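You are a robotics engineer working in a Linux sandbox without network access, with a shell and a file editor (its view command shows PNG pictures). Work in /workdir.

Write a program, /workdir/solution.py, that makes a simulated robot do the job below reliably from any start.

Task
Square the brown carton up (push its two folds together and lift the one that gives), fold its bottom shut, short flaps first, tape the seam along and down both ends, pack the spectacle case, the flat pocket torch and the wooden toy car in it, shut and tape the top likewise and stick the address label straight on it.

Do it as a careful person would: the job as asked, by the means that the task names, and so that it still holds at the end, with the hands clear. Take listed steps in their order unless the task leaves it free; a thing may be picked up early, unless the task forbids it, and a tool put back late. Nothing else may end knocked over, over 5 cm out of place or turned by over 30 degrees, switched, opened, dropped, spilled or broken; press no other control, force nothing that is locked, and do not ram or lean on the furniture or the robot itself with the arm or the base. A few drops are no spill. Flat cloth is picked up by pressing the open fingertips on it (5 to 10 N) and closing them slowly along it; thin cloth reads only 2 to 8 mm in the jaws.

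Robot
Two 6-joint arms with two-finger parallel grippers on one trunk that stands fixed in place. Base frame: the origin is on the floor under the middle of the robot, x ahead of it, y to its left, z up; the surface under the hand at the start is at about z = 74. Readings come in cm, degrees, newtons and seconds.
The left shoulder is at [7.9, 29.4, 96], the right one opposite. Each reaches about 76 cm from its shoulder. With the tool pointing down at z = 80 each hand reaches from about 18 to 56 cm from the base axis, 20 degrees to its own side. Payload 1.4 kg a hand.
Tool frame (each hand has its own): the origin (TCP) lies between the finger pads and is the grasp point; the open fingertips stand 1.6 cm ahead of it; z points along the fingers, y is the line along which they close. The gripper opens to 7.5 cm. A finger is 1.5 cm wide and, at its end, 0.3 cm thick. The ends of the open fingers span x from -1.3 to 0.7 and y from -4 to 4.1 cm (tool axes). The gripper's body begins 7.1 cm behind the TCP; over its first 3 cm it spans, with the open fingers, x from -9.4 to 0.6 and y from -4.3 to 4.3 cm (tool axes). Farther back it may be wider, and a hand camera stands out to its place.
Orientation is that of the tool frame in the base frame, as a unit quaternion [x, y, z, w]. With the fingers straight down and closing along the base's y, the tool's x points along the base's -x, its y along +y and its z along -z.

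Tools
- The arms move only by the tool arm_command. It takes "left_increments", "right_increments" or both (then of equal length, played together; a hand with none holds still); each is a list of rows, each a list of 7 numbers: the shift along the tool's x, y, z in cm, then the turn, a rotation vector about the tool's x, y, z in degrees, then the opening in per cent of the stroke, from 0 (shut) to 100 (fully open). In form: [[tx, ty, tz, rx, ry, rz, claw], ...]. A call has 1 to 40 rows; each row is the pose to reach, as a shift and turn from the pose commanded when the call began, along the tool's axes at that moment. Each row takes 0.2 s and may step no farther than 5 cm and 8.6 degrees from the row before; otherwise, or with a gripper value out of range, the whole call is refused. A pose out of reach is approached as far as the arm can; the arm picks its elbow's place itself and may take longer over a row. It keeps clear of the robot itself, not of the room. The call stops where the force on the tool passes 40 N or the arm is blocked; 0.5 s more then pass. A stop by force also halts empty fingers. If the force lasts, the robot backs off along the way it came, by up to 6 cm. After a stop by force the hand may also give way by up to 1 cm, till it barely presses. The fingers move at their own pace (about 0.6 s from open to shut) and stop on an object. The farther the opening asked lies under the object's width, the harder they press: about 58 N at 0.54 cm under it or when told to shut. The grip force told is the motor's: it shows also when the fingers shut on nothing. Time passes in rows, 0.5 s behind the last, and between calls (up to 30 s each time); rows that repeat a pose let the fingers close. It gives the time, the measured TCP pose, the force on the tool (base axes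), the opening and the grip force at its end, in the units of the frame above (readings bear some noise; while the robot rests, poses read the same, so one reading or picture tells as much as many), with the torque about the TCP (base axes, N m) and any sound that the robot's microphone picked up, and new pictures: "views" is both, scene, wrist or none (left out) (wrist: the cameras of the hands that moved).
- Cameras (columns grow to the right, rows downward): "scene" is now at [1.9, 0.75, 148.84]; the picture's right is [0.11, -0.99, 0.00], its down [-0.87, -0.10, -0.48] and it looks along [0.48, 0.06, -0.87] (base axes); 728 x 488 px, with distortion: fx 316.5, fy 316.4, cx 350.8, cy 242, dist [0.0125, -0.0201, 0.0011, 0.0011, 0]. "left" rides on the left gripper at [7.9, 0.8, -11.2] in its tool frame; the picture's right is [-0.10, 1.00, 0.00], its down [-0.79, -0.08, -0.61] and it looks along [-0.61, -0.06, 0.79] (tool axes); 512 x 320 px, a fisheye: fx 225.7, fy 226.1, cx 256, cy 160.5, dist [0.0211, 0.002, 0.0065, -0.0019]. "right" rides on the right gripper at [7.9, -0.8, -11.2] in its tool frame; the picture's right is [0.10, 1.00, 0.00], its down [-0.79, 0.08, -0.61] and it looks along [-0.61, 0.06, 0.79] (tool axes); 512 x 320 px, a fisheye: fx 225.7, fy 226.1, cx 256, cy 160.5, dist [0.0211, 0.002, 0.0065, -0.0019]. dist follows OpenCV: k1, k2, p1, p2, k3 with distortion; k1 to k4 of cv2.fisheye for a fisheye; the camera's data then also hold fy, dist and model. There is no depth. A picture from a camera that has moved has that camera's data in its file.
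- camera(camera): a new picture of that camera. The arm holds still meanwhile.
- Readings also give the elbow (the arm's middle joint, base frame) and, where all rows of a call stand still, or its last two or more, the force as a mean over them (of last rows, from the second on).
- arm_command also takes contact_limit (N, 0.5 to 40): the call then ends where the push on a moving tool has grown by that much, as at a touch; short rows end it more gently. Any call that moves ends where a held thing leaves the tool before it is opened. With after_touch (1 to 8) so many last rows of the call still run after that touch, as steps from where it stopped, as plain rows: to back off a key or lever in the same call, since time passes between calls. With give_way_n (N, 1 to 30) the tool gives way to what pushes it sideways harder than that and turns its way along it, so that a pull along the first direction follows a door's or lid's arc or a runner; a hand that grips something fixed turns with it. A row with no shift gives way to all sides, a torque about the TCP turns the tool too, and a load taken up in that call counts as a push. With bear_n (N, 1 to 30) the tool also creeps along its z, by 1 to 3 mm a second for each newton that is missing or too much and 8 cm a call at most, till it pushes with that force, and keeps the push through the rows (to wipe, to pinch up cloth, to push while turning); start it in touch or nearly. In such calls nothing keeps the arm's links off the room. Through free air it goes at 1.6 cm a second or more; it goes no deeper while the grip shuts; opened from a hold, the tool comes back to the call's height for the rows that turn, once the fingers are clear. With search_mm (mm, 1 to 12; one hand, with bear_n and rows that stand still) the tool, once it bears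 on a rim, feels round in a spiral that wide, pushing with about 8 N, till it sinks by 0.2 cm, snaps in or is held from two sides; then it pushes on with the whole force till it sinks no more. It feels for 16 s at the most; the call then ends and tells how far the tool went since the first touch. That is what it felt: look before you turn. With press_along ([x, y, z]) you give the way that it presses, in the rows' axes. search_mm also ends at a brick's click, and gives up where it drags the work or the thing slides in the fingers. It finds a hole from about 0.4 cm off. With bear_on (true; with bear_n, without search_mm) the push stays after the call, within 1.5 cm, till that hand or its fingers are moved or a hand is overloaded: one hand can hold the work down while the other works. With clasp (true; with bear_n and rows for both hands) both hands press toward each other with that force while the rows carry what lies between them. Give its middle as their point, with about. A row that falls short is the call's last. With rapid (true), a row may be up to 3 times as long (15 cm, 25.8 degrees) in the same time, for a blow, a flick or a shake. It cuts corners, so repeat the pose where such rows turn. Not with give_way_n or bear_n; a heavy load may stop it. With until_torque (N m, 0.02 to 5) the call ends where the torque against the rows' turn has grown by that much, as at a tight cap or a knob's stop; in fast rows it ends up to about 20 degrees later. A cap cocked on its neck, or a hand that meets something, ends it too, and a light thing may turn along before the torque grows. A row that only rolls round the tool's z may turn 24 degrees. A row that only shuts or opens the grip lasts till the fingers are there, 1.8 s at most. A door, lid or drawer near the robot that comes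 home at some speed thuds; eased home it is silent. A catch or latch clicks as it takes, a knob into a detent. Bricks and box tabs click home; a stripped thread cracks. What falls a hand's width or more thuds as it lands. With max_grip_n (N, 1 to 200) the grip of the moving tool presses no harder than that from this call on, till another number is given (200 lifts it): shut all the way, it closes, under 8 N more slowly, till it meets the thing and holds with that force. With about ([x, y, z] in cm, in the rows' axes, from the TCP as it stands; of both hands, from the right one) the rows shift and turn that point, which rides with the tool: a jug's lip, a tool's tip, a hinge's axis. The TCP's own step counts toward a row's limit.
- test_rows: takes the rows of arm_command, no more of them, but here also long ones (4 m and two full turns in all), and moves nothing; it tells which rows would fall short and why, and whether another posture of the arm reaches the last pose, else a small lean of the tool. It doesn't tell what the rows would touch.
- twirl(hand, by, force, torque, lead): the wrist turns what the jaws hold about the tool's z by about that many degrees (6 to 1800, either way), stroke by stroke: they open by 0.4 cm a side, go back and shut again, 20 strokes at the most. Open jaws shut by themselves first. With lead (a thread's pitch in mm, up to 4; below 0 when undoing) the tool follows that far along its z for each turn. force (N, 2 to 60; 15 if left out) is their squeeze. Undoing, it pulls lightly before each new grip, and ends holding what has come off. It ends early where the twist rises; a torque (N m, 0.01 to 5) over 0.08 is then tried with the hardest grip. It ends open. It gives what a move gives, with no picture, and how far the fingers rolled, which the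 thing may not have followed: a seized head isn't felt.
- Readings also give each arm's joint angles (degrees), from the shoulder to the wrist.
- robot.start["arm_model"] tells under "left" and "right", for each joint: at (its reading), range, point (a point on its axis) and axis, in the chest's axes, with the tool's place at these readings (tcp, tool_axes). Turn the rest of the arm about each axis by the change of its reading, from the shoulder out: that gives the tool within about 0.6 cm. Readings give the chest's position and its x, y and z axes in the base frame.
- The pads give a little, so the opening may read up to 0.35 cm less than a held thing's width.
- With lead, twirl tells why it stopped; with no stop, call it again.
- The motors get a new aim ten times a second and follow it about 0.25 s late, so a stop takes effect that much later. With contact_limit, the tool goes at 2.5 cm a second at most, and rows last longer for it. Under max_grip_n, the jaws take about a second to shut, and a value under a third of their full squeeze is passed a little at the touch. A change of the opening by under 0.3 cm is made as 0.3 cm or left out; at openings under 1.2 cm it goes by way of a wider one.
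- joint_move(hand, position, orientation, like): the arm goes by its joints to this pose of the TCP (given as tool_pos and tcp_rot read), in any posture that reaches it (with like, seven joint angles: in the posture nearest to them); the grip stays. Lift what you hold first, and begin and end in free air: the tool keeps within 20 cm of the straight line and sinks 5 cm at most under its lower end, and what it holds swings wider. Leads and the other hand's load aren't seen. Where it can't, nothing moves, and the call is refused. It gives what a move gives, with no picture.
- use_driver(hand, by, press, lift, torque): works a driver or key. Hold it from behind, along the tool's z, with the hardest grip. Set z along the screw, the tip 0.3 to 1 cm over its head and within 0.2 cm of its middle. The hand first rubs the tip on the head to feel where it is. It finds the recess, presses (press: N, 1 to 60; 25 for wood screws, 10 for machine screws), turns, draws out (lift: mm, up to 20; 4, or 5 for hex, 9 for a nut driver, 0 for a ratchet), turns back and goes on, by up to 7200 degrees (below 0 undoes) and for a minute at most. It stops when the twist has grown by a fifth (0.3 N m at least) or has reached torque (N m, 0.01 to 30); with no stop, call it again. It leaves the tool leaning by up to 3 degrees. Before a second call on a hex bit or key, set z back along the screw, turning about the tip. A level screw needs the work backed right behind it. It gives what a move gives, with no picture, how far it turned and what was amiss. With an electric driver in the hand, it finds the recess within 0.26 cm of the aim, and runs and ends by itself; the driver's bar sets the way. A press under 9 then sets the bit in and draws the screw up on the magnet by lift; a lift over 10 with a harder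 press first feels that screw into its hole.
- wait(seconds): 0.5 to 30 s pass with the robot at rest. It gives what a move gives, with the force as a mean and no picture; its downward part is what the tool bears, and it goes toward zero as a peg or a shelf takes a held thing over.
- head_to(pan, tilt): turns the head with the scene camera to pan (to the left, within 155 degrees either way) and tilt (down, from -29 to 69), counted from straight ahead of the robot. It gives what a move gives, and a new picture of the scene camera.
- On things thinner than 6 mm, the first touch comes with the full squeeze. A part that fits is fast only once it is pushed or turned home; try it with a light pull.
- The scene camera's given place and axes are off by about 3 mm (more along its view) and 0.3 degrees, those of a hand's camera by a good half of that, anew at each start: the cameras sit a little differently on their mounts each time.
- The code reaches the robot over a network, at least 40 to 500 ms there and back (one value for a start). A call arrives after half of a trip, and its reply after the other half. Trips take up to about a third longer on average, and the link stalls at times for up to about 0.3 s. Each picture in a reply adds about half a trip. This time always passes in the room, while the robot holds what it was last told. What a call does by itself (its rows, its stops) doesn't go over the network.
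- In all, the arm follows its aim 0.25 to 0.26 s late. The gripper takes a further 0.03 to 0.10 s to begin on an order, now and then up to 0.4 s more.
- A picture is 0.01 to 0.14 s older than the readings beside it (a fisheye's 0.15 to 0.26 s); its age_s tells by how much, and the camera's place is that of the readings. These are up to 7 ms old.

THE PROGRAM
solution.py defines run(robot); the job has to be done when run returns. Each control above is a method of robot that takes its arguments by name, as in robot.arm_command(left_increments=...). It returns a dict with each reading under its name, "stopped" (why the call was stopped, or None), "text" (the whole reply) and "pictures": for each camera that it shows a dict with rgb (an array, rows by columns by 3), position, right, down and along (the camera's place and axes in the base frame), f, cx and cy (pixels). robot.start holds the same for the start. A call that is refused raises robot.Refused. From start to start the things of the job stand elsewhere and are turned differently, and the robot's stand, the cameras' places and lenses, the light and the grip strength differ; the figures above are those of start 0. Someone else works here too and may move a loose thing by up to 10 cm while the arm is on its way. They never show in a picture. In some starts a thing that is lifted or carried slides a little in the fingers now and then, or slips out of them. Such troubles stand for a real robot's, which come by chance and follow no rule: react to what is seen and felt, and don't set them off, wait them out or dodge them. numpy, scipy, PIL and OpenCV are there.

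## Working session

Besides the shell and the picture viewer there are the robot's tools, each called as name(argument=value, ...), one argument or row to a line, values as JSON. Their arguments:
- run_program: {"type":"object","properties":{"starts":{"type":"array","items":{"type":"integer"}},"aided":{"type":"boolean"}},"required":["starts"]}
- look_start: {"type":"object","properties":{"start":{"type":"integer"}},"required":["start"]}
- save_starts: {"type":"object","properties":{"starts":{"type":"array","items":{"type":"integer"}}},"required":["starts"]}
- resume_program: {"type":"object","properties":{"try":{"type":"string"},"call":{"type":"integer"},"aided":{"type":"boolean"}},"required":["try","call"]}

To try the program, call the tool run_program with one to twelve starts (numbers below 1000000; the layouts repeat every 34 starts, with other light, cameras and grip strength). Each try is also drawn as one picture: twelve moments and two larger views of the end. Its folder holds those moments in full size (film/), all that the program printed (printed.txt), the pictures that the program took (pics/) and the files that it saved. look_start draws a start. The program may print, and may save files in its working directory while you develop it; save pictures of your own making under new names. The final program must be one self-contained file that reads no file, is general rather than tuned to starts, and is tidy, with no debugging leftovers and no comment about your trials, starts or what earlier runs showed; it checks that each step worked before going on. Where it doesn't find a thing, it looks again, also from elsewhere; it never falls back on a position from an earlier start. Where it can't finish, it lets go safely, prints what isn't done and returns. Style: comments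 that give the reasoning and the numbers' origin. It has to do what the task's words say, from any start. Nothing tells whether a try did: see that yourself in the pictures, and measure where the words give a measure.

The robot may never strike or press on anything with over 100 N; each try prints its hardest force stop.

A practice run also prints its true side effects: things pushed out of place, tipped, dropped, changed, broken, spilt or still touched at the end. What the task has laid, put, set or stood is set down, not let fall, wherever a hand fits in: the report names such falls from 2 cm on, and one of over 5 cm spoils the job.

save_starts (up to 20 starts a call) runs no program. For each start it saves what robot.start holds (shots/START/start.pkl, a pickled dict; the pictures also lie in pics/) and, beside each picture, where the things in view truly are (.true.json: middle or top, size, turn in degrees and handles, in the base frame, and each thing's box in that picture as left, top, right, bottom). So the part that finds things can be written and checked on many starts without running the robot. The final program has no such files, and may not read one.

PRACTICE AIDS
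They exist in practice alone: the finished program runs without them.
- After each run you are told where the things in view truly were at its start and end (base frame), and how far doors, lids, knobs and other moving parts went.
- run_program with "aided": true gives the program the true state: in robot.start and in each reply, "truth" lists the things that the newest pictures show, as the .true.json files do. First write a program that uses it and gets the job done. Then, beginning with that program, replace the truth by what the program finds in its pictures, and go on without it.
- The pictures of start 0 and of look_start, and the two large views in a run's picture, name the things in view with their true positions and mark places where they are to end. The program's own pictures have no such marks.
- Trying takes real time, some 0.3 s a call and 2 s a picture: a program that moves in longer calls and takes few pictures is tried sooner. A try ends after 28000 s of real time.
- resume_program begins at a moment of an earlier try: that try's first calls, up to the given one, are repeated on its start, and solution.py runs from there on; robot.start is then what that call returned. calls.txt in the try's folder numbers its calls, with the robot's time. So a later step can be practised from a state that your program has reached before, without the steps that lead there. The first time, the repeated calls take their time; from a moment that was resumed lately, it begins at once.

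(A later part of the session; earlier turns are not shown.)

```bash
cd /workdir && cat src/steps5.py src/steps6.py src/e40.py src/e43.py src/dbg.py
```

```text
# ---------------------------------------------------------------- turning over
# Between two finger ends the carton swings as on an axle. This point of the end walls is about level with its centre of
# mass and nearer, so that the carton comes to hang with its far wall down once it is lifted by 5.5 cm.
AXLE, LIFT = vec(0, -4.2, -1.6), 8.0


def laid_over(carton, shift):
    """The carton after that quarter turn and a shift, seen from its open end."""
    T = turned(carton.T, carton.seam, -90, apply(carton.T, AXLE)) @ pose(0 * Z, rot(X, 180))
    return Carton(T, carton.shear, carton.lower, carton.upper).moved(shift).resting()


def squeezing(hand, T, force, carton):
    return loaded(hand, T, (-force * OUTWARD[hand] * carton.seam, apply(T, TIP)))


def clasp_plan(job, shift, skip=()):
    """The hands only shift, for the carton slides out between finger ends that turn. They keep out of its swing."""
    carton = job.carton
    swing = Block(carton.T @ pose(AXLE + 4 * Z), (LENGTH + 2 * CARD, 28, 36))

    def way(hand, pitch, inward, roll):
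        out = OUTWARD[hand] * X
        R = frame(cos(inward) * (cos(pitch) * Y - sin(pitch) * Z) - sin(inward) * out, x=-out) @ rot(Z, roll)
        T, out = carton.T @ tip_at(AXLE + out * (LENGTH / 2 + 0.9), R), OUTWARD[hand] * carton.seam
        held = [T, shifted(T, LIFT * Z), shifted(T, shift + 0.8 * Z)]
        if all(solve(hand, squeezing(hand, H, 18, carton))[1] > 2 for H in held):
            return [shifted(T, 3 * out), *held, shifted(held[-1], 4 * out + 2 * Z)]

    work = [[swing]] * 3 + [laid_over(carton, shift).blocks()] * 2
    return job.choose_both(way, [range(0, 91, 15), (25, 30, 35, 45, 60, 75), (0, 90, -90, 180)], opening=0, enough=2.5, work=work,
                           cost=lambda pitch, inward, roll: 0.01 * (75 - inward), skip=["carton", *skip])


def choose_lying_place(job):
    """How far to shift the carton so that it can be stood up again, were the loose things away. Reserves the room."""
    loose, best = ["tape gun", *GOODS], (-99, None, None)
    for along, across in sorted(itertools.product((0, -4, 4, 8), (0, 4, 8, 12)), key=lambda p: math.dist(p, (0, 4))):
        shift = along * job.carton.seam + across * job.carton.across
        cartons = carton_way(job, laid_over(job.carton, shift), loose)
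        spheres = np.vstack([filled(c.blocks()) for c in cartons[:-1]])
        score = min(room(spheres, job.others("carton", *loose) + TRUNK) - 0.5, job.inside_edge([cartons[0].middle]) - 7)
        plans = []
        for plan in (lambda: stand_plan(job, cartons, loose), lambda: clasp_plan(job, shift, loose)):
            if score > best[0]:
                plans.append(plan())
                score = min(score, plans[-1].score)
        if score > best[0]:
            ways = [("left", plans[0].way), *plans[1].way.items()]
            best = (score, shift, np.vstack([spheres, *[b for hand, way in ways for b in job.shapes(hand, way, 0)]]))
        if score > 0.5:
            break
    if best[1] is None:
        raise Failed("found no place to turn the carton over")
    job.reserve(best[2])
    return best[1]


def lay_over(job, shift, force):
    """Lifts the carton between the hands till it has swung round, and lays it on its far wall. Tells whether it did."""
    carton, plan = job.carton, feasible(clasp_plan(job, shift), "clasp the carton", -2)
    for hand in HANDS:
        job.opening[hand] = 0
        job.travel(hand, plan.way[hand][0])
    if not still_there(job):
        return False
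    stages = [(1, 0), (1, force), (1, force), (2, force), (3, force), (3, 0)]
    job.glide(**{h: [squeezing(h, plan.way[h][i], push, carton) for i, push in stages] for h in HANDS}, step=0.7)
    job.glide(**{hand: plan.way[hand][-1:] for hand in HANDS}, step=1.5)
    # Lying, the carton shows the head no more of the tape than a tail.
    sight = job.look()
    tape = sight.mask("tape") & (sight.draw([prism(carton.T, oblong(32, 36), 0, HEIGHT / 2)]) > 0)
    strip = sight.draw([prism(carton.T, oblong(LENGTH, 4.8), HEIGHT / 2, HEIGHT / 2)])
    if TRACE: print("   tape", tape.sum(), strip.sum())
    if np.count_nonzero(tape) > 0.7 * np.count_nonzero(strip):
        see_again(job)
        return False
    job.put_carton(laid_over(carton, shift))
    return True


def turn_over(job):
    """A quarter turn between the hands, and another one by a flap."""
    for force in (18, 18, 21, 24):
        shift = choose_lying_place(job)
        make_room(job)
        if lay_over(job, shift, force):
            break
        job.park(*HANDS)
    else:
        raise Failed("the carton did not swing over")
    job.reserve()
    see_again(job)
    job.park("right")
    stand_up(job)
    steer(job, "left")
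    grip = inv(job.carton.hinge(1)) @ job.aim["left"]
    job.put_carton(job.carton.folded(1, 0))
    job.move("left", job.carton.hinge(1) @ grip, step=1.2, turn=4)
    off_flap(job, "left", 1)
    job.park("left")
    see_again(job)


# ---------------------------------------------------------------- packing
def in_carton(carton, along, across, height, tilt=0.0):
    """The hand pointing down into the carton with its camera toward the left end and its finger ends at that height over
    the bottom. It is 20.2 cm long, so it fits no other way. A tilt takes the finger ends toward the far wall."""
    p = carton.middle + along * carton.seam + across * carton.across + (height - HEIGHT / 2) * Z
    return tip_at(p, rot(carton.seam, tilt) @ frame(-Z, x=-carton.seam))


def packing_way(carton, across, height, tilt, ease):
    """The hand goes in with room on the fingers' side. Then it shifts till they touch the flap there, which leaves all
    the spare 1.8 cm to the camera, whatever the errors. Over the carton it leans as far as the arm's reach asks."""
    rim = HEIGHT + FLAP
    return [in_carton(carton, -0.5, 0, rim + 3.5, ease), in_carton(carton, -0.5, 0, rim - 4, ease / 3),
            in_carton(carton, -0.5, 0, rim - 8.5), in_carton(carton, 2.0, 0, rim - 8.5), in_carton(carton, 1.6, 0, height + 6),
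            in_carton(carton, 1.4, across, height + 4.5, tilt), in_carton(carton, 1.4, across, height + 1, tilt)]


# Where each thing goes: how far from the middle toward the far wall, on how high a bed, and the hand's tilt. The hand is
# too long to reach the carton's ends, so there are two lanes only and the torch lies on the case.
PACKING = {"spectacle case": (3.7, 0, 10), "wooden toy car": (-3.7, 0, -10), "flat pocket torch": (3.4, 3.4, 3)}


def shows_inside(job, name):
    sight = job.look("right")
    mouth = prism(job.carton.T, oblong(LENGTH - 2, WIDTH - 2), -3, 0)
    return np.count_nonzero(sight.mask(GOODS[name][0]) & (sight.draw([mouth]) > 0)) > 150


def within_reach(job, name, place):
    """Whether the right hand can take a good there from straight above, as it has to for packing."""
    return any(plan.score > 0.3 for plan in good_grips(job, name, place, "right", upright=True))


@again_if_lost
def pack_good(job, name):
    def grip(place):
        return "right", feasible(max(good_grips(job, name, place, "right", upright=True), default=Plan(-99, None, None),
                                     key=lambda plan: plan.score), "reach the " + name).way

    for _ in range(3):
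        if not within_reach(job, name, job.places[name]):
            move_good(job, name, partial(within_reach, job, name))
    job.park("left")
    take_good(job, name, grip)
    across, bed, tilt = PACKING[name]
    for _ in range(4):
        plan = feasible(job.choose("right", lambda ease: packing_way(job.carton, across, bed + 1.3, tilt, ease), [range(0, 31, 6)],
                                   cost=lambda ease: 0.04 * ease, enough=2.0, opening=job.width("right"), skip=["carton"]),
                        "reach into the carton")
        job.travel("right", plan.way[0], step=3, turn=6)
        if still_there(job):
            break
    job.settle({"right": plan.way[0]}, turn=True)
    job.move("right", *[job.ahead("right", T) for T in plan.way[1:3]], step=1.5, turn=4)
    job.move("right", *[job.ahead("right", T) for T in plan.way[3:]], step=1.2, turn=4)
    job.feel(["right"], -Z, farthest=2.2)
    job.jaws("right", job.width("right") + (1.0 if name != "wooden toy car" else 1.4), max_grip_n=200)
    job.load["right"] = job.load["right"][:0]
    job.move("right", *plan.way[-2:-4:-1], in_carton(job.carton, 1.2, 0, 11), *plan.way[1::-1], step=1.5, turn=4)
    if not shows_inside(job, name):
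        raise Failed("the %s does not show in the carton" % name)


def pack(job):
    """The car may go in at any time, so it goes first if it lies at hand or where the others have to be passed on."""
    case, car, torch = PACKING
    for name in (case, torch, car):
        for blocking in (car, torch):
            if (name not in job.places or within_reach(job, name, job.places[name])
                    or moving_plan(job, name, partial(within_reach, job, name)).score > -1):
                break
            if blocking == car and car in job.places:
                pack_good(job, car)
            elif blocking == torch != name:
                move_good(job, torch, lambda place: place[1, 3] > 22)
        if name in job.places:
            pack_good(job, name)


# ---------------------------------------------------------------- the label
LABEL_HELD = vec(-3.7, 0, 0)  # the finger ends stop 0.4 cm short of the feeder
LABEL_ASIDE = 3.6  # from the seam, so that the label lies on one flap as on the leaflet


def label_grip(flip, slant, pitch=0):
    """The jaws over and under the end of the label that juts out."""
    return tip_at(LABEL_HELD, rot(Y, pitch) @ frame(heading(slant), y=flip * Z))


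def label_place(carton):
    return carton.T @ pose([0, LABEL_ASIDE, HEIGHT / 2 + CARD])


def laying(place, flip, slant, pitch):
    """The hand comes down till the label, drooping head first, has slid out flat. The lower finger stays clear of the top."""
    return [shifted(place @ label_grip(flip, slant, pitch), up * Z) for up in (10, 4, 1.0)]


def label_plan(job):
    label, place = job.places["label"], label_place(job.carton)

    def way(flip, slant, taking, pitch):
        T = label @ label_grip(flip, slant, taking)
        return [shifted(T, -4 * label[:3, 0]), shifted(T, 0.2 * Z), shifted(T, 7 * Z + label[:3, 0]), *laying(place, flip, slant, pitch)]

    return job.choose("left", way, [(1, -1), (0, -15, 15, -30, 30), (0, 10, 20, 30), (20, 26, 32)], opening=[4, 4, 0, 0, 0, 0],
                      cost=lambda flip, slant, taking, pitch: 0.03 * (abs(slant) + taking + pitch - 20), enough=2.0,
                      skip=["label", "carton"], work=[job.blocks["label"][:1]] * 3 + [job.carton.blocks()] * 3)


def see_label(job, place):
    """Where the label lies on the carton, from its white part between the head and the end that may still be held up."""
    sight = job.look()
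    white = ~grown(~grown(sight.mask("grey") & (sight.light > 0.1), 2), 2)
    score = np.where(white, 1.0, np.where(sight.mask("card", "tape"), -1.0, 0.0))
    flat = sight.draw([prism(place @ pose(5 * X), oblong(14, 18), 0, 0)]) > 0

    def solids(x, y, yaw):
        return [prism(place @ pose([x, y, 0], rot(Z, yaw)) @ pose(-0.9 * X), oblong(LABEL[0] - 1.8, LABEL[1]), 0, 0)]

    (x, y, yaw), share, against = sight.fit(score * flat, solids, [(0, y, 0) for y in (-2, 0, 2)], (1.5, 1.5, 8))
    if TRACE or KEEP.get("label"): print("   label %.1f %.1f %.1f" % (x, y, yaw), round(share, 2), round(against, 2), true_label(job))
    return place @ pose([x, y, 0], rot(Z, yaw)) if share > 0.25 and against < 0.1 else None


@again_if_missed
def lay_label(job):
    """Peels the label off its feeder and lays it on the carton, where it slides freely till it is pressed."""
    job.search("label")
    label, plan = job.places["label"], feasible(label_plan(job), "reach the label", -2.5)
    job.opening["left"] = 4
    job.travel("left", plan.way[0])
    if job.find("label", job.look()) and differ(job.places["label"], label, 1.2, 6):
        raise Missed("the label has moved")
    job.settle({"left": plan.way[0]}, turn=True)
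    job.move("left", job.ahead("left", plan.way[1]), step=1)
    job.jaws("left", 0)
    job.move("left", plan.way[2], step=0.8)
    flip, slant, _, pitch = plan.choice
    job.load["left"] = Block(inv(label_grip(flip, slant)) @ pose([1, 0, -1.5]), (9, LABEL[1], 3)).balls()
    job.travel("left", plan.way[3], step=3, turn=6)
    job.load["left"] = job.load["left"][:0]
    place = aim = label_place(see_again(job))
    for _ in range(3):
        over, near, low = laying(aim, flip, slant, pitch)
        job.move("left", job.ahead("left", near), step=1.5, turn=4)
        job.move("left", job.ahead("left", low), step=0.7)
        seen = see_label(job, place)
        if seen is None:
            job.move("left", over)
            raise Missed("the label does not show on the carton")
        if not differ(seen, place, 1.0, 1.5):
            break
        job.move("left", job.ahead("left", near), step=1)
        aim = place @ inv(seen) @ aim
    else:
        job.move("left", job.ahead("left", laying(aim, flip, slant, pitch)[2]), step=0.7, turn=3)
    return place


def stick_label(job):
    """The right hand presses the label's head on before the left one lets go, and then rubs all of it down."""
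    place = lay_label(job)
    strokes = [apply(place, [x, y, 0]) for x, y in ((3.5, 0), (-4.8, 0), (-4.8, 2.5), (4.8, 2.5), (4.8, -2.5), (-4.8, -2.5), (0, 0), (5, 0))]

    def way(*slope):
        return [pointing(p, *slope) for p in [strokes[0] + 5 * Z, *strokes]]

    mates = [job.body("left")] * 2 + job.shapes("left", [PARKED["left"]]) * (len(strokes) - 1)
    plan = feasible(job.choose("right", way, [(80, 70, 60, 50), range(-60, 101, 20), (0, 90, -90, 180)], opening=0, skip=["carton"],
                               cost=lambda pitch, azimuth, roll: 0.02 * (80 - pitch), enough=2.5, mates=mates,
                               work=[job.carton.blocks()] * len(mates)), "press the label on")
    job.opening["right"] = 0
    job.travel("right", plan.way[0])
    job.move("right", job.ahead("right", shifted(plan.way[1], 1.5 * Z)), step=1)
    job.feel(["right"], -Z, 4, 0.25)
    job.jaws("left", 1.2)
    job.move("left", *[shifted(job.aim["left"], -back * place[:3, 0] + up * Z) for back, up in ((4, 0.4), (7, 5))], step=1)
    job.park("left")
    job.move("right", *[shifted(job.aim["right"], p - strokes[0]) for p in strokes[1:]], step=1)
    job.move("right", shifted(job.aim["right"], 6 * Z))
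    job.park("right")
    place = label_place(see_again(job))
    seen = see_label(job, place)
    if seen is None or differ(seen, place, 3, 5):
        raise Failed("the label is not straight on the carton")
def main(job):
    KEEP['label']=1
    job.search(*KINDS); job.bench=choose_bench(job); mark('survey')
    square_up(job); job.park('right'); stand_up(job); set_square(job); ready_gun(job)
    shut_end(job); tape_seam(job); turn_over(job)
    pack(job)
    shut_end(job); tape_seam(job); stick_label(job); return_gun(job); mark('done')
def main(job):
    job.search(*KINDS); job.bench=choose_bench(job); mark('survey')
    square_up(job); job.park('right'); stand_up(job); set_square(job); ready_gun(job)

import pickle, json, time, os, sys, itertools, traceback
np.set_printoptions(precision=1, suppress=True, linewidth=170)
VERBOSE=False; DRY=False; TRUTH={}; LOG=[]; KEEP={}; RESUME=None; JOB=[]
def snapshot(s): return pickle.dumps(({k:v for k,v in vars(s).items() if k not in('robot','now')},KEEP)) if False else pickle.dumps((plain({k:v for k,v in vars(s).items() if k not in('robot','now','random')}),plain(KEEP)))
def plain(v):
    if isinstance(v,Block): return ('#B',v.T,v.half*2)
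    if isinstance(v,Carton): return ('#C',v.T,v.shear,v.upper,v.lower)
    if isinstance(v,dict): return {k:plain(x) for k,x in v.items()}
    if isinstance(v,list): return [plain(x) for x in v]
    return v
def unplain(v):
    if isinstance(v,tuple) and v and isinstance(v[0],str) and v[0] in('#B','#C'): return (Block if v[0]=='#B' else Carton)(*v[1:])
    if isinstance(v,dict): return {k:unplain(x) for k,x in v.items()}
    if isinstance(v,list): return [unplain(x) for x in v]
    return v
_note=Arms.note
def note(s,r):
    if r.get('truth') and (r.get('pictures') or {}).get('scene') is not None:
        for k in [k for k,v in TRUTH.items() if 'now' in v]: del TRUTH[k]
    for t in r.get('truth') or []: TRUTH[t['name'].replace('brown carton ','')]=t
    LOG.append({k:v for k,v in r.items() if k!='pictures'})
    if 'heard:' in r.get('text',''):
        heard=r['text'].split('heard:')[1].split('\n')[0].strip()
        if heard.replace('rip','').strip(', ') not in('','nothing'): print('   heard',len(LOG)-1,heard[:60])
    return _note(s,r)
Arms.note=note
def mark(tag):
    s=JOB[0]; LOG[-1]['job']=snapshot(s); LOG[-1]['known']=dict(TRUTH); LOG[-1]['tag']=tag
    print(f"== {tag} #{len(LOG)-1} t{s.now['t']:.0f} cpu{time.process_time():.0f}")
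_play=Arms.play
def play(s,paths,**k):
    for h,p in paths.items():
        m=min(solve(h,T)[1] for T in p)
        if m<-1: print('  !! margin',len(LOG),h,round(m,1),solve(h,min(p,key=lambda T:solve(h,T)[1]))[0].round(),[f.name for f in traceback.extract_stack() if f.name not in('play','glide','move','jaws','follow','travel','settle')][-1])
    try: _play(s,paths,**k)
    finally:
        r=s.now; LOG[-1]['job']=snapshot(s)
        notes=[l for l in r['text'].split('\n') if l and not any(l.startswith(w) for w in('t:','left_','right_','chest','head pan','left joints allow','right joints allow','stops so far','heard'))]
        for h,p in paths.items():
            M=s.at(h); LOG[-1][h+'_cmd']=p[-1]
            if VERBOSE or r['stopped'] or notes: print(f"#{len(LOG)-1} t{r['t']:.0f} {h[0]}",M[:3,3].round(1),'e',(M[:3,3]-p[-1][:3,3]).round(1),round(gap(M,p[-1])[1]),'F',s.force(h).round(),'w',s.width(h),(r['stopped'] or '')[:90],' | '.join(notes)[:140])
Arms.play=play
_init=Job.__init__
def init(s,robot):
    _init(s,robot); JOB[:]=[s]
    if RESUME:
        import base64,zlib
        R=pickle.loads(zlib.decompress(base64.b64decode(RESUME))); TRUTH.update(R['truth'])
        j,k=pickle.loads(R['job']); vars(s).update(unplain(j)); KEEP.update(unplain(k))
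    LOG[-1].update(job=snapshot(s),known=dict(TRUTH))
Job.__init__=init
WHY={}
def why(s,hand,way,opening=None,skip=(),work=None,mates=None,**k):
    out=[]; held=len(s.load[hand])
    for i,(T,w) in enumerate(zip(way,np.broadcast_to(opening,len(way)))):
        q,m=solve(hand,T); j=np.minimum(q-Q_LO,Q_HI-q); out.append((m/5,i,'q%d=%d'%(j.argmin(),q[j.argmin()]) if j.min()<=m+1e-6 else 'reach'))
        b=s.shape(hand,q,w); rest=np.delete(b[held:],FINGER_ENDS,0); ids=np.delete(np.arange(len(b)-held),FINGER_ENDS)
        for n,ks in s.blocks.items():
            if n not in skip: out.append((room(b,ks),i,n))
        out.append((own_room(hand,b),i,'own')); out.append((2.5*((rest[:,2]-rest[:,3]).min()-TABLE),i,'table'))
        for n,blk in enumerate(work[i] if work else()):
            d=blk.distance(rest[:,:3])-rest[:,3]; out.append((2.5*d.min(),i,'work%d/ball%d'%(n,ids[d.argmin()])))
        if mates: out.append((apart(b,mates[i])-ARMS_APART,i,'mate'))
    return '%s %s@%d=%.1f'%(hand[0],*min(out)[:0:-1],min(out)[0])
_choose=Arms.choose
def choose(s,hand,make,choices,cost=None,enough=3.0,**k):
    p=_choose(s,hand,make,choices,cost,enough,**k)
    if p.way: WHY[id(p.way)]=(p.way,why(s,hand,p.way,**k))
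    return p
Arms.choose=choose
_feasible=feasible
def feasible(plan,what,least=-1.0):
    ways=plan.way.values() if isinstance(plan.way,dict) else [plan.way]
    if isinstance(plan.way,np.ndarray): return (print('  plan',round(float(plan.score),1),what,'()',plan.choice[0],plan.way[:2,3]) if VERBOSE or DRY or plan.score<0 or KEEP.get('plans') else 0) or _feasible(plan,what,least)
    if VERBOSE or DRY or plan.score<0 or KEEP.get('plans'): print('  plan',round(float(plan.score),1),what,tuple(plan.choice.values()) if isinstance(plan.choice,dict) else plan.choice,*[WHY.get(id(w),'--')[1] for w in ways])
    return _feasible(plan,what,least)
def state(tag=''):
    t=TRUTH; c=t.get('brown carton',{})
    g=lambda k:round(t[k]['now']) if k in t else '-'
    if c: print('   TRUTH',tag,c.get('centre'),c.get('yaw'),c.get('tilt'),'walls',*[g(k+' wall') for k in('left','back','right')],'bot',*[g(k+' bottom flap') for k in('left','right','front','back')],'top',*[g(k+' top flap') for k in('left','right','front','back')])
def see(job,tag=''):
    if not DRY: job.look(); state(tag)
_see=Job.see_carton
def see_carton(s,guess,*a,**k):
    K=_see(s,guess,*a,**k); c=TRUTH.get('brown carton')
    if K is None: print('   carton not seen')
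    elif c:
        e=min([K.side(i)[0]+.17*K.side(i)[2]-c['centre'] for i in(1,3)],key=np.linalg.norm); w=[TRUTH[n]['now'] for n in('left wall','right wall') if n in TRUTH]
        print('   seen',K.middle,round(bearing(K.seam)),round(K.shear),'moved',(K.middle-guess.middle)[:2],'err',e,round(wrap(bearing(K.seam)-c['yaw'],180)),'true shear',w[:1],'tilt',c['tilt'])
    return K
Job.see_carton=see_carton
def traced(f,n):
    def g(job,*a,**k):
        r=f(job,*a,**k)
        if KEEP.get('plans'): see(job)
        mark('moved '+a[0] if n.startswith('move_') else n+' '+a[0] if n=='pack_good' else n); return r
    return g
for _n in 'bend_right_flap iron_right_flap push_left_flap spread_near_flap hold_short_flaps finish_long_flap draw_tape move_good move_gun slide_carton square_up stand_up set_square shut_end tape_seam lay_over turn_over pack_good lay_label stick_label press_long_flaps'.split():
    if _n in globals(): globals()[_n]=traced(globals()[_n],_n)
TRACE=False
def true_roller(job,seam):
    if DRY or TRACE<2: return ''
    job.look(); g=TRUTH.get('blue tape gun'); G=job.at('right')@inv(TAPING_GRIP); d=vec(*g['centre'])-apply(G,[-14.15,5,0]); return vec(d@seam.way,d@cross(seam.way,Z),d[2])
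def true_label(job):
    l,c=TRUTH.get('address label'),TRUTH.get('brown carton')
    return l and c and 'true yaw %.0f'%wrap(l['yaw']-c['yaw'],90)+' tilt %d z'%l['tilt']+str(l.get('foot_top_z'))
def dry_patch():
    def roller(s,job):
        p=(job.aim['right']@inv(TAPING_GRIP))[:3,3]-s.top; a,z=p@s.way,p[2]
        return (a,1.2) if z>1.3 or abs(a)<8 and z>0 else (END*np.sign(a),z)
    Seam.roller=roller; _d=draw_tape; Sight0=type('S',(),dict(mask=lambda s,*a:np.zeros((2,2),bool),draw=lambda s,*a:np.ones((2,2)))); _l=Job.look; Job.look=lambda s,*a,**k:(_l(s,*a,**k),Sight0())[1]
    globals().update(looks_shut=lambda job:True,see_label=lambda job,place:place); globals().update(shows_inside=lambda job,name:True,tape_shows=lambda job:True,draw_tape=lambda job:_d(job) or True)
def finish():
    pickle.dump(LOG,open('log.pkl','wb')); print(' '*2600)
def run(robot):
    job=Job(robot)
    try: main(job)
    except Exception as e:
        print('FAILED',repr(e),[f'{f.name}:{f.lineno}' for f in traceback.extract_tb(e.__traceback__)[2:] if f.name not in('g','repeated','feasible','play','glide','move')]); KEEP['failed']=repr(e)
    if not DRY: job.call('head_to',pan=150,tilt=-20); finish()
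def probe(job,tag=''):
    see(job,tag)
    for h in HANDS: print('      ',h[0],'tip',job.tip(h),'lag',job.tip(h)-apply(job.aim[h],TIP),'F',job.force(h).round())
```

```bash
cd /workdir && ls runs | tail -12; cat tools/lg.py; cat tools/tr.py; cat show; cat build; cat src/see.py | sed -n 1,250p
```

```text
066_start0
066_start14
066_start3
066_start8
067_start3
068_start3
069_start0
069_start1
069_start14
069_start3
069_start8
069_start9
# ./py tools/lg.py RUN [i j]: tips, tool z, commands and forces of a run's log
import sys,pickle,glob,numpy as np
exec(open('/workdir/src/geo.py').read()); TIP=vec(-0.3,0,1.6); np.set_printoptions(precision=1,suppress=True,linewidth=200)
L=pickle.load(open(glob.glob(f'/workdir/runs/{sys.argv[1]}*')[0]+'/log.pkl','rb'))
a,b=(int(sys.argv[2]),int(sys.argv[3])) if len(sys.argv)>3 else (0,len(L))
for i in range(a,min(b+1,len(L))):
    r=L[i]
    for h in HANDS:
        if h+'_cmd' in r:
            T=pose(r[h+'_tool_pos'],Rot.from_quat(r[h+'_tcp_rot']).as_matrix()); C=r[h+'_cmd']; z=T[:3,2]
            print(i,f"t{r['t']:.0f}",h[0],'tip',apply(T,TIP),'lag',apply(T,TIP)-apply(C,TIP),'az %.0f p %.0f'%(bearing(z),90-acos(-z[2])),'y',T[:3,1],'F',np.round(r[h+'_ft_force']),'w',r[h+'_grip_width'],r.get('tag',''))
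# ./py tools/tr.py RUN [i j]: carton truth at each scene picture
import sys,pickle,glob
L=pickle.load(open(glob.glob(f'/workdir/runs/{sys.argv[1]}*')[0]+'/log.pkl','rb'))
a,b=(int(sys.argv[2]),int(sys.argv[3])) if len(sys.argv)>3 else (0,len(L))
for i in range(a,min(b+1,len(L))):
    t={x['name'].replace('brown carton ',''):x for x in L[i].get('truth') or []}
    c=t.get('brown carton'); g=lambda k:round(t[k]['now']) if k in t else '-'
    if len(sys.argv)>4:
        for n in sys.argv[4:]:
            for k,x in t.items():
                if n in k: print(i,k,x.get('centre'),x.get('yaw'),x.get('tilt'))
    elif c and 'left_cmd' not in L[i] and 'right_cmd' not in L[i]: print(i,c.get('centre'),c.get('yaw'),c.get('tilt'),'walls',*[g(k+' wall') for k in('left','back','right')],'bot',*[g(k+' bottom flap') for k in('left','right','front','back')],'top',*[g(k+' top flap') for k in('left','right','front','back')],L[i].get('tag',''))
#!/bin/bash
# ./show RUN(prefix) [width] [lines]
for d in /workdir/runs/$1*; do echo "## $(basename $d)"; grep -v '^ *$' $d/printed.txt | cut -c1-${2:-170} | tail -${3:-40}; done
#!/bin/bash
# ./build e9 [RUN CALL] -> dev solution (with the commanded state of that moment)
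cd /workdir; (cat src/geo.py src/model.py src/arms.py src/see.py $(ls src/steps*.py 2>/dev/null) src/dbg.py src/$1.py; [ -n "$2" ] && python3 tools/resume.py $2 "$3") > solution.py; python3 -m py_compile solution.py


# ---------------------------------------------------------------- seeing
# Colours as log(red / green) and log(blue / green), less those of the table. That cancels the
# light and the camera's cast: what is left varies by about 0.03.
TINTS = {"table": (0, 0), "card": (0.4, -0.16), "tape": (0.6, -0.5), "red": (0.98, 0.28), "blue": (-0.22, 0.55),
         "lime": (-0.6, -0.5), "grey": (0.17, 0.17), "floor": (0.7, 0)}


def log_colours(rgb):
    c = np.log(cv2.GaussianBlur(rgb, (0, 0), 0.8).astype(np.float32) + 4)
    return np.dstack([c[..., 0] - c[..., 1], c[..., 2] - c[..., 1], c[..., 1]])


def table_colour(rgb):
    """The colour of the dull green table, or None if hardly any of it shows."""
    c = log_colours(rgb)
    green = (np.abs(c[..., 0] + 0.18) < 0.15) & (np.abs(c[..., 1] + 0.3) < 0.2)
    return np.median(c[green], 0) if green.mean() > 0.03 else None


def corners(block):
    return apply(block.T, np.array(list(itertools.product((-1, 1), repeat=3))) * block.half)


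def prism(T, outline, low, high):
    """The points of an outline in the xy plane of T, at two heights."""
    return apply(T, [[x, y, z] for x, y in outline for z in (low, high)])


def oblong(length, width, round_by=0.0):
    return [(i * (length / 2 - a), j * (width / 2 - b)) for i in (-1, 1) for j in (-1, 1)
            for a, b in ((round_by, 0), (0, round_by))]


def circle(x, y, radius):
    return [(x + radius * cos(a), y + radius * sin(a)) for a in range(0, 360, 20)]


def lying(x, y, yaw):
    return pose([x, y, TABLE], rot(Z, yaw))


def grown(mask, by):
    return cv2.dilate(mask.astype(np.uint8), cv2.getStructuringElement(cv2.MORPH_ELLIPSE, (2 * by + 1,) * 2)) > 0


class Sight(View):
    """A view whose pixels are sorted by colour. Things are found by fitting their outlines to these."""

    def __init__(self, pic, table, tcp=None):
        super().__init__(pic)
        self.tcp = tcp  # of the hand that carries the camera
        c = log_colours(self.rgb) - table
        self.light = c[..., 2]
        self.kinds = np.argmin([np.hypot(c[..., 0] - a, c[..., 1] - b) for a, b in TINTS.values()], 0)
        # The fingers are so dark that their tint means nothing.
        self.kinds[self.light < -2.0] = list(TINTS).index("grey")

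    def mask(self, *names):
        return np.isin(self.kinds, [list(TINTS).index(name) for name in names])

    def draw(self, solids, window=None, zoom=1):
        """The silhouette of convex solids, each given by its points, within a window (x, y, width, height)."""
        x, y, w, h = window or (0, 0, *self.kinds.shape[::-1])
        canvas = np.zeros((h * zoom, w * zoom), np.uint8)
        px = ((self.project(np.vstack(solids)) - (x, y) + 0.5) * zoom - 0.5) * 16
        for part in np.split(px.round().astype(np.int32), np.cumsum([len(s) for s in solids])[:-1]):
            cv2.fillConvexPoly(canvas, cv2.convexHull(part), 1, shift=4)
        return canvas

    def behind(self, spheres, margin=1.5):
        """The pixels that these balls may cover."""
        cube = np.array([unit(d) for d in itertools.product((-1, 0, 1), repeat=3) if any(d)])
        ahead = [b for b in spheres if (b[:3] - self.T[:3, 3]) @ self.T[:3, 2] > b[3] + margin]
        return self.draw([b[:3] + (b[3] + margin) * cube for b in ahead]) > 0 if ahead else self.kinds < 0

    def blobs(self, mask, z, least):
        """The middles, on the level z, of the three largest patches that cover at least so many square cm."""
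        _, _, stats, middles = cv2.connectedComponentsWithStats(mask.astype(np.uint8))
        found = []
        for i in 1 + np.argsort(-stats[1:, 4])[:3]:
            p = self.on_plane(middles[i], z * Z)[0]
            if stats[i, 4] * (np.linalg.norm(p - self.T[:3, 3]) / self.K[0, 0]) ** 2 > least:
                found.append(p)
        return found

    def fit(self, score, solids, starts, spread):
        """The parameters whose silhouette gathers the most score (1 for the thing, -1 against it, 0 unknown).

        The search begins at the best of the starts; what the picture leaves open stays there. Also gives
        the shares of the silhouette that speak for it and against it.
        """
        score, spread = score.astype(np.float32), np.asarray(spread, float)
        start = np.asarray(max(starts, key=lambda p: score[self.draw(solids(*p)) > 0].sum()), float)
        window = cv2.boundingRect(grown(self.draw(solids(*start)), 25).astype(np.uint8))
        x, y, w, h = window
        if not w:
            return start, 0.0, 1.0
        zoom = 3 if w * h < 12000 else 2
        fine = cv2.resize(score[y:y + h, x:x + w], None, fx=zoom, fy=zoom)

        def loss(p):
            inside = self.draw(solids(*p), window, zoom)
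            return 5 * np.sum(((p - start) / spread) ** 2) - cv2.mean(fine, inside)[0] * cv2.countNonZero(inside) / zoom**2

        best = start
        for size in (1, -0.5, 0.25):
            simplex = np.vstack([best, best + np.diag(spread * size)])
            options = dict(initial_simplex=simplex, xatol=0.05, fatol=0.5, maxfev=70 * len(start))
            best = minimize(loss, best, method="Nelder-Mead", options=options).x
        inside = fine[self.draw(solids(*best), window, zoom) > 0]
        return (best, np.mean(inside > 0.5), np.mean(inside < -0.5)) if len(inside) else (start, 0.0, 1.0)

    def search(self, score, solids, seeds, yaws, least, long=False):
        """The pose on the table of a thing whose solids(pose) lie round one of the seeds, or None.

        A hand is tilted by some degrees against its reading. To its camera the table then seems tilted, which would
        misplace a long thing by 3 cm if it were not fitted too.
        """
        def seen(x, y, yaw, *tilt):
            T = lying(x, y, yaw)
            return solids(pose(self.tcp, from_rotvec([*tilt, 0])) @ shifted(T, -self.tcp) if tilt else T)

        count = 5 if long and self.fisheye else 3
        for p in seeds:
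            found, share, against = self.fit(score, seen, [(p[0], p[1], yaw, 0, 0)[:count] for yaw in yaws], (2, 2, 12, 3, 3)[:count])
            if share > least and against < 0.12:
                return lying(*found[:3])
        return None

    def table(self):
        """The outline of the table top in the base frame."""
        solid = cv2.morphologyEx(self.mask("table").astype(np.uint8), cv2.MORPH_OPEN, np.ones((7, 7)))
        hull = cv2.convexHull(cv2.findNonZero(solid))
        return cv2.convexHull(self.on_plane(hull[:, 0], TABLE * Z)[:, :2].astype(np.float32))


# The things to pack: colour and size.
GOODS = {"spectacle case": ("red", (14.8, 5.2, 3.4)), "wooden toy car": ("lime", (9.6, 4.9, 3.8)),
         "flat pocket torch": ("blue", (10.0, 5.0, 3.0))}


def good_solids(name, T):
    length, width, height = GOODS[name][1]
    if name == "wooden toy car":  # a low body between the wheels, with a cabin on it
        return [prism(T, oblong(9.2, 3.2), 1.0, 2.3), prism(T, oblong(3.4, 2.8), 2.3, height - 0.2)]
    return [prism(T, oblong(length, width, 0.7), 0.4, height - 0.4)]


def find_good(name, sight, allowed):
    own = sight.mask(GOODS[name][0]) & allowed
    seeds = sight.blobs(own, TABLE + 2, 12)
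    return sight.search(own * 1.0 - sight.mask("table"), partial(good_solids, name), seeds, range(0, 180, 15), 0.45)


# The tape gun's frame has its origin in the roller, x from the handle toward the roller, y to the side
# of the roll, and z along the roller. Sizes from the pictures.
ROLLER, ROLL, ROLL_RADIUS, HANDLE_Y, GUN_HALF = 1.2, vec(-10.45, 5.75, 0), 5.3, 3.2, 2.9
GUN_WEIGHT, GUN_MIDDLE = 4.5, vec(-13, 4.5, 0)


def gun_solids(G):
    handle = [(x - 23.05, y + HANDLE_Y) for x, y in oblong(13.1, 2.2)]
    return [prism(G, circle(*ROLL[:2], ROLL_RADIUS), -2.45, 2.45), prism(G, handle, -1.6, 1.6)]


def gun_blocks(G):
    return [Block(G @ pose([-8, 5, 0]), (18, 12.5, 5.8)), Block(G @ pose([-23, HANDLE_Y, 0]), (13, 2.4, 3.4))]


def find_gun(sight, allowed):
    own = sight.mask("tape", "blue") & allowed
    from_roll = pose(GUN_HALF * Z - ROLL)
    seeds = sight.blobs(sight.mask("tape") & allowed, TABLE + 4, 15)
    T = sight.search(own * 1.0 - sight.mask("table"), lambda T: gun_solids(T @ from_roll), seeds, range(0, 360, 10), 0.6, True)
    return None if T is None else T @ from_roll


def flat_solids(T):
    return [prism(T, oblong(LENGTH + WIDTH, HEIGHT + 2 * FLAP - 0.3), 0.1, 1.1)]


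def find_flat_carton(sight, allowed):
    """The middle of the flat carton, with x along its walls toward the robot's right."""
    own = sight.mask("card") & allowed
    seeds = sight.blobs(own, TABLE + 1, 300)
    return sight.search(own * 1.0 - sight.mask("table"), flat_solids, seeds, range(-170, -9, 10), 0.5)


# The label, with x toward its yellow head, lies on top of its feeder and juts out at the other end.
LABEL, FEEDER = (11.4, 7.6), (11.8, 12.0, 7.5)


def label_solids(T):
    return [prism(T, oblong(*LABEL), 0, 0)]


def feeder_blocks(label):
    return [Block(label @ pose([2.6, 0, -FEEDER[2] / 2]), FEEDER), Block(label, (*LABEL, 0.2))]


def find_label(sight, allowed):
    z = TABLE + FEEDER[2]
    white = sight.mask("grey") & (sight.light > 0.15) & allowed
    head = sight.mask("tape") & grown(white, 6)
    # Closing the mask fills the print in.
    own = ~grown(~grown(white | head, 3), 3)
    for p in sight.blobs(head, z, 2):
        def solids(T):
            return [prism(T @ pose([-4.7, 0, 0]), oblong(*LABEL), FEEDER[2], FEEDER[2])]
        T = sight.search(own * 2.0 - 1, solids, [p], range(0, 360, 10), 0.85)
        if T is not None:
            return T @ pose([-4.7, 0, FEEDER[2]])
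    return None


# The leaflet stands like a roof, with x pointing away from the robot: its width, front foot, ridge and back foot.
LEAFLET, FOOT, RIDGE, BACK = 42.0, vec(-10.4, 0, 0), vec(5.3, 0, 26.5), vec(8.9, 0, 0)


def leaflet_solids(T):
    return [apply(T, [p + side * LEAFLET / 2 * Y for side in (-1, 1) for p in (FOOT, RIDGE, BACK)])]


def leaflet_blocks(T):
    return [Block(T @ pose((p + RIDGE) / 2, frame(RIDGE - p, y=Y)), (0.6, LEAFLET, np.linalg.norm(RIDGE - p)))
            for p in (FOOT, BACK)]


def find_leaflet(sight, allowed):
    own = (sight.mask("grey") & (sight.light > 0.1) | sight.mask("card", "tape")) & allowed
    seeds = sight.blobs(own, TABLE + 3, 150)
    return sight.search(own * 1.0 - sight.mask("table"), leaflet_solids, seeds, range(-40, 41, 10), 0.1)


def upright_blocks(size, T):
    return [Block(T @ pose(size[2] / 2 * Z), size)]


# For each thing: how it is found, its outline for the cameras and its room for the arms. They are looked
# for in this order, since the later ones share colours with the earlier ones.
Kind = namedtuple("Kind", "find solids blocks")
KINDS = {"carton": Kind(find_flat_carton, flat_solids, partial(upright_blocks, (LENGTH + WIDTH, HEIGHT + 2 * FLAP, 1.2))),
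         "tape gun": Kind(find_gun, gun_solids, gun_blocks),
         **{name: Kind(partial(find_good, name), partial(good_solids, name), partial(upright_blocks, size))
            for name, (_, size) in GOODS.items()},
         "leaflet": Kind(find_leaflet, leaflet_solids, leaflet_blocks),
         "label": Kind(find_label, label_solids, feeder_blocks)}
```

```bash
cd /workdir && sed -i "s#runs/{sys.argv\[1\]}\*')\[0\]#runs/{sys.argv[1]}*')[0] if '_start' not in sys.argv[1] else f'/workdir/runs/{sys.argv[1]}'#; s#open(glob.glob#open((glob.glob#; s#sys.argv\[1\]}'+'/log.pkl'#sys.argv[1]}')+'/log.pkl'#" tools/lg.py tools/tr.py && head -4 tools/lg.py && ./show 066 150 14; ./py tools/lg.py 066_start0 0 30 | cut -c1-130
```

```text
# ./py tools/lg.py RUN [i j]: tips, tool z, commands and forces of a run's log
import sys,pickle,glob,numpy as np
exec(open('/workdir/src/geo.py').read()); TIP=vec(-0.3,0,1.6); np.set_printoptions(precision=1,suppress=True,linewidth=200)
L=pickle.load(open((glob.glob(f'/workdir/runs/{sys.argv[1]}*')[0] if '_start' not in sys.argv[1] else f'/workdir/runs/{sys.argv[1]}')+'/log.pkl','rb'))
## 066_start0
== survey #3 t8 cpu1
== moved wooden toy car #14 t27 cpu2
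== moved tape gun #25 t42 cpu2
#38 t58 l [35.8  2.  76.1] e [-7.   0.6 -0.1] 11 F [-0.  4.  8.] w 0.0 stopped in row 9 (left hand): the force on the tool passed its limit at 41 N (t
#38 t58 r [ 37.1 -38.6  75.2] e [-12.8  -1.    0.2] 10 F [ 1. -1. -2.] w 0.0 stopped in row 9 (left hand): the force on the tool passed its limit at 4
FAILED Stopped('a move was stopped: stopped in row 9 (left hand): the force on the tool passed its limit at 41 N (the readings are from after the stop
## 066_start14
   seen [ 46.2 -22.2  87. ] -55 90 moved [-0.3 -0.4] err [ 1.1 -0.2 -0.2] -1 true shear [86.1] tilt 90
== hold_short_flaps #145 t338 cpu9
== finish_long_flap #153 t368 cpu10
   seen [ 48.  -20.5  87. ] -46 90 moved [1.8 1.7] err [ 0.9  0.  -0. ] 0 true shear [87.7] tilt 90
== finish_long_flap #162 t395 cpu10
== shut_end #166 t405 cpu10
   seen [ 44.9 -25.7  87. ] -37 90 moved [-3.1 -5.2] err [ 0.6  0.1 -0. ] 1 true shear [89.6] tilt 90
  !! margin 181 right -1.5 [-23.  61. -76.  75.  70. -52.] draw_tape
  !! margin 189 left -4.3 [ 92.   7. -19.  92.  -2.  10.] draw_tape
#189 t456 l [  6.4  56.5 107.3] e [ 1.7 -1.2 -1.6] 0 F [ 0. -1. -1.] w 3.1  left hand out of reach, approached as far as the arm can: row 4 (row 4: jo
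== draw_tape #208 t504 cpu11
   carton not seen
   carton not seen
FAILED Failed('lost sight of the carton') ['tape_seam:1889', 'see_again:1537']
## 066_start3
== survey #3 t8 cpu1
   seen [ 46.9 -23.3  79.5] -90 40 moved [ 0.  -0.3] err [-0.1  0.2 -0. ] 0 true shear [39.5] tilt 0
== square_up #23 t46 cpu2
   seen [ 46.9 -23.3  79.5] -90 40 moved [-0.  0.] err [-0.1  0.2 -0. ] 0 true shear [39.5] tilt 0
   seen [ 52.6 -23.3  79.9] -86 44 moved [5.7 0. ] err [-0.   0.2 -0. ] 0 true shear [43.6] tilt 0
#33 t65 l [ 35.7 -27.3  85.9] e [-0.2 -0.1  0.3] 5 F [-1.  2.  3.] w 7.49  left hand out of reach, approached as far as the arm can: row 7 (row 7: the
   seen [ 52.6 -23.3  79.9] -86 44 moved [-0.  0.] err [-0.   0.2 -0. ] 0 true shear [43.6] tilt 0
#35 t67 l [ 41.9 -26.6  85.8] e [-0.1  0.2 -0.4] 1 F [-1.  1. -1.] w 7.49  the left forearm leant on something, up to 7 N
== stand_up #37 t76 cpu3
   seen [ 46.3 -16.   87. ] -59 31 moved [1.4 0.9] err [ 0.2  0.1 -0.2] -2 true shear [29.9] tilt 92
  plan -2.2 take the near flap (8, 15, 1) r mate@0=-1.9
FAILED Failed('found no way to take the near flap') ['set_square:1562', 'take_near_flap:1522']
## 066_start8
== survey #3 t8 cpu1
== moved flat pocket torch #16 t33 cpu1
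#17 t40 l [55.4  1.8 83.1] e [4.2 3.7 1.6] 8 F [11. 12.  6.] w 0.0  left hand out of reach, approached as far as the arm can: row 29 (row 29: the arm 
#18 t42 r [36.8  2.3 82.3] e [-14.8  49.2   0.8] 40 F [-12. -13.  -6.] w 0.0  right hand out of reach, approached as far as the arm can: row 1 (row 1:
#20 t48 l [ 10.2  52.9 106.7] e [ 0.8 -0.9  2.8] 4 F [ 0.  1. -0.] w 0.0  left hand out of reach, approached as far as the arm can: row 25 (row 25: jo
#31 t73 l [50.8 -3.5 76.6] e [-0.3 -0.3  0.1] 1 F [ 2. -1. -0.] w 0.0 stopped in row 6 (right hand): the force on the tool passed its limit at 43 N (t
#31 t73 r [ 52.3 -45.6  75.8] e [ 0.7  0.5 -1. ] 4 F [-1. -3.  9.] w 0.0 stopped in row 6 (right hand): the force on the tool passed its limit at 43 N
FAILED Stopped('a move was stopped: stopped in row 6 (right hand): the force on the tool passed its limit at 43 N (the readings are from after the sto
1 t3 l tip [  9.4  54.5 102.4] lag [-0.1  0.2  0.1] az 84 p 80 y [-1.   0.1  0. ] F [ 1. -0. -1.] w 7.5 
2 t7 r tip [  9.6 -54.5 102.4] lag [ 0.2 -0.1  0. ] az -82 p 80 y [1.  0.1 0. ] F [ 1. -2.  1.] w 7.5 
4 t14 l tip [27.7  6.8 79.8] lag [-0.  -0.1  0.2] az -109 p 90 y [-0.3  1.  -0. ] F [-1.  1.  2.] w 7.5 
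6 t15 l tip [27.1  6.1 79.6] lag [-0.   0.   0.1] az 126 p 90 y [-0.3  0.9  0. ] F [ 0.  0. -1.] w 7.5 
7 t16 l tip [27.2  5.9 75.1] lag [-0.  -0.1  0.1] az 126 p 90 y [-0.3  0.9  0. ] F [-1.  0.  1.] w 7.5 
8 t19 l tip [27.1  6.  75.1] lag [-0.  -0.   0.1] az 100 p 90 y [-0.3  0.9  0. ] F [-2.  1. -0.] w 3.35 
9 t20 l tip [27.2  6.1 79.4] lag [ 0.   0.1 -0. ] az 100 p 90 y [-0.3  0.9  0. ] F [ 0.  1. -2.] w 3.35 
10 t22 l tip [25.  12.3 79.6] lag [-0.1  0.   0. ] az 120 p 90 y [-0.9  0.5  0. ] F [ 1. -1. -1.] w 3.35 
11 t23 l tip [25.2 12.2 76.5] lag [ 0.  -0.   0.2] az -15 p 90 y [-0.9  0.5 -0. ] F [-1.  0.  0.] w 3.35 
12 t25 l tip [25.1 12.3 74.9] lag [-0.   0.   0.2] az 151 p 89 y [-0.9  0.5  0. ] F [-1.  1.  2.] w 3.35 
13 t26 l tip [25.1 12.2 74.9] lag [-0.  -0.1  0.1] az 154 p 90 y [-0.9  0.5  0. ] F [-2.  0. -1.] w 7.5 
14 t27 l tip [25.1 12.4 80.3] lag [-0.   0.1 -0. ] az 147 p 89 y [-0.9  0.5  0. ] F [-0.  1. -1.] w 7.5 moved wooden toy car
15 t30 r tip [ 35.  -58.9  79.7] lag [-0.1  0.1 -0. ] az 12 p 70 y [-0.2  1.   0. ] F [ 0.  2. -0.] w 7.5 
17 t32 r tip [ 35.5 -61.3  79.8] lag [0.  0.1 0.1] az 13 p 70 y [-0.2  1.  -0. ] F [-1.  3.  0.] w 7.5 
18 t33 r tip [ 35.4 -61.4  75.2] lag [-0.   0.   0.1] az 13 p 70 y [-0.2  1.  -0. ] F [-1.  1.  2.] w 7.5 
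19 t34 r tip [ 35.5 -61.3  75.2] lag [0.1 0.1 0.1] az 14 p 70 y [-0.2  1.  -0. ] F [-1.  2.  2.] w 2.2 
20 t36 r tip [ 35.  -61.5  80. ] lag [-0.4 -0.  -0.6] az 15 p 71 y [-0.2  1.   0. ] F [-1.  1. -5.] w 2.17 
21 t37 r tip [ 30.8 -62.1  79.1] lag [-0.6  0.  -0.6] az 11 p 72 y [-0.2  1.   0. ] F [ 2. -3. -5.] w 2.17 
22 t38 r tip [ 30.9 -62.2  76.2] lag [-0.4 -0.1 -0.2] az 9 p 71 y [-0.2  1.  -0. ] F [-1.  1. -3.] w 2.17 
23 t39 r tip [ 31.8 -62.3  75.3] lag [ 0.  -0.3 -0. ] az 10 p 69 y [-0.2  1.  -0. ] F [-1.  1. -1.] w 2.17 
24 t41 r tip [ 31.6 -61.3  75.3] lag [-0.2  0.7  0. ] az 15 p 69 y [-0.2  1.   0. ] F [-0.  0.  4.] w 7.47 
25 t42 r tip [ 31.9 -61.9  80.5] lag [ 0.1  0.1 -0.3] az 12 p 68 y [-0.2  1.   0. ] F [ 0. -0. -2.] w 7.47 moved tape gun
26 t45 l tip [36.7  2.1 80.2] lag [-0.2  0.2 -0. ] az -59 p 55 y [ 0.1  0.9 -0.5] F [-2.  1.  0.] w 0.0 
27 t47 r tip [ 37.5 -41.8  80.2] lag [ 0.2 -0.1 -0. ] az 73 p 59 y [-0.1  0.9  0.5] F [-0. -1.  0.] w 0.0 
29 t49 l tip [36.9  1.6 75.6] lag [-0.1 -0.1  0. ] az -59 p 54 y [ 0.2  0.9 -0.5] F [-0.  1.  1.] w 0.0 
29 t49 r tip [ 37.1 -41.6  75.6] lag [-0.1  0.  -0. ] az 75 p 58 y [-0.1  0.9  0.5] F [-1.  1.  0.] w 0.0 
30 t50 l tip [36.9  1.6 75.4] lag [-0.1 -0.   0.1] az -59 p 54 y [ 0.2  0.9 -0.5] F [0. 1. 1.] w 0.0 
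30 t50 r tip [ 37.1 -41.6  75.4] lag [-0.2  0.   0. ] az 75 p 58 y [-0.1  0.9  0.5] F [-2.  1.  1.] w 0.0 
```

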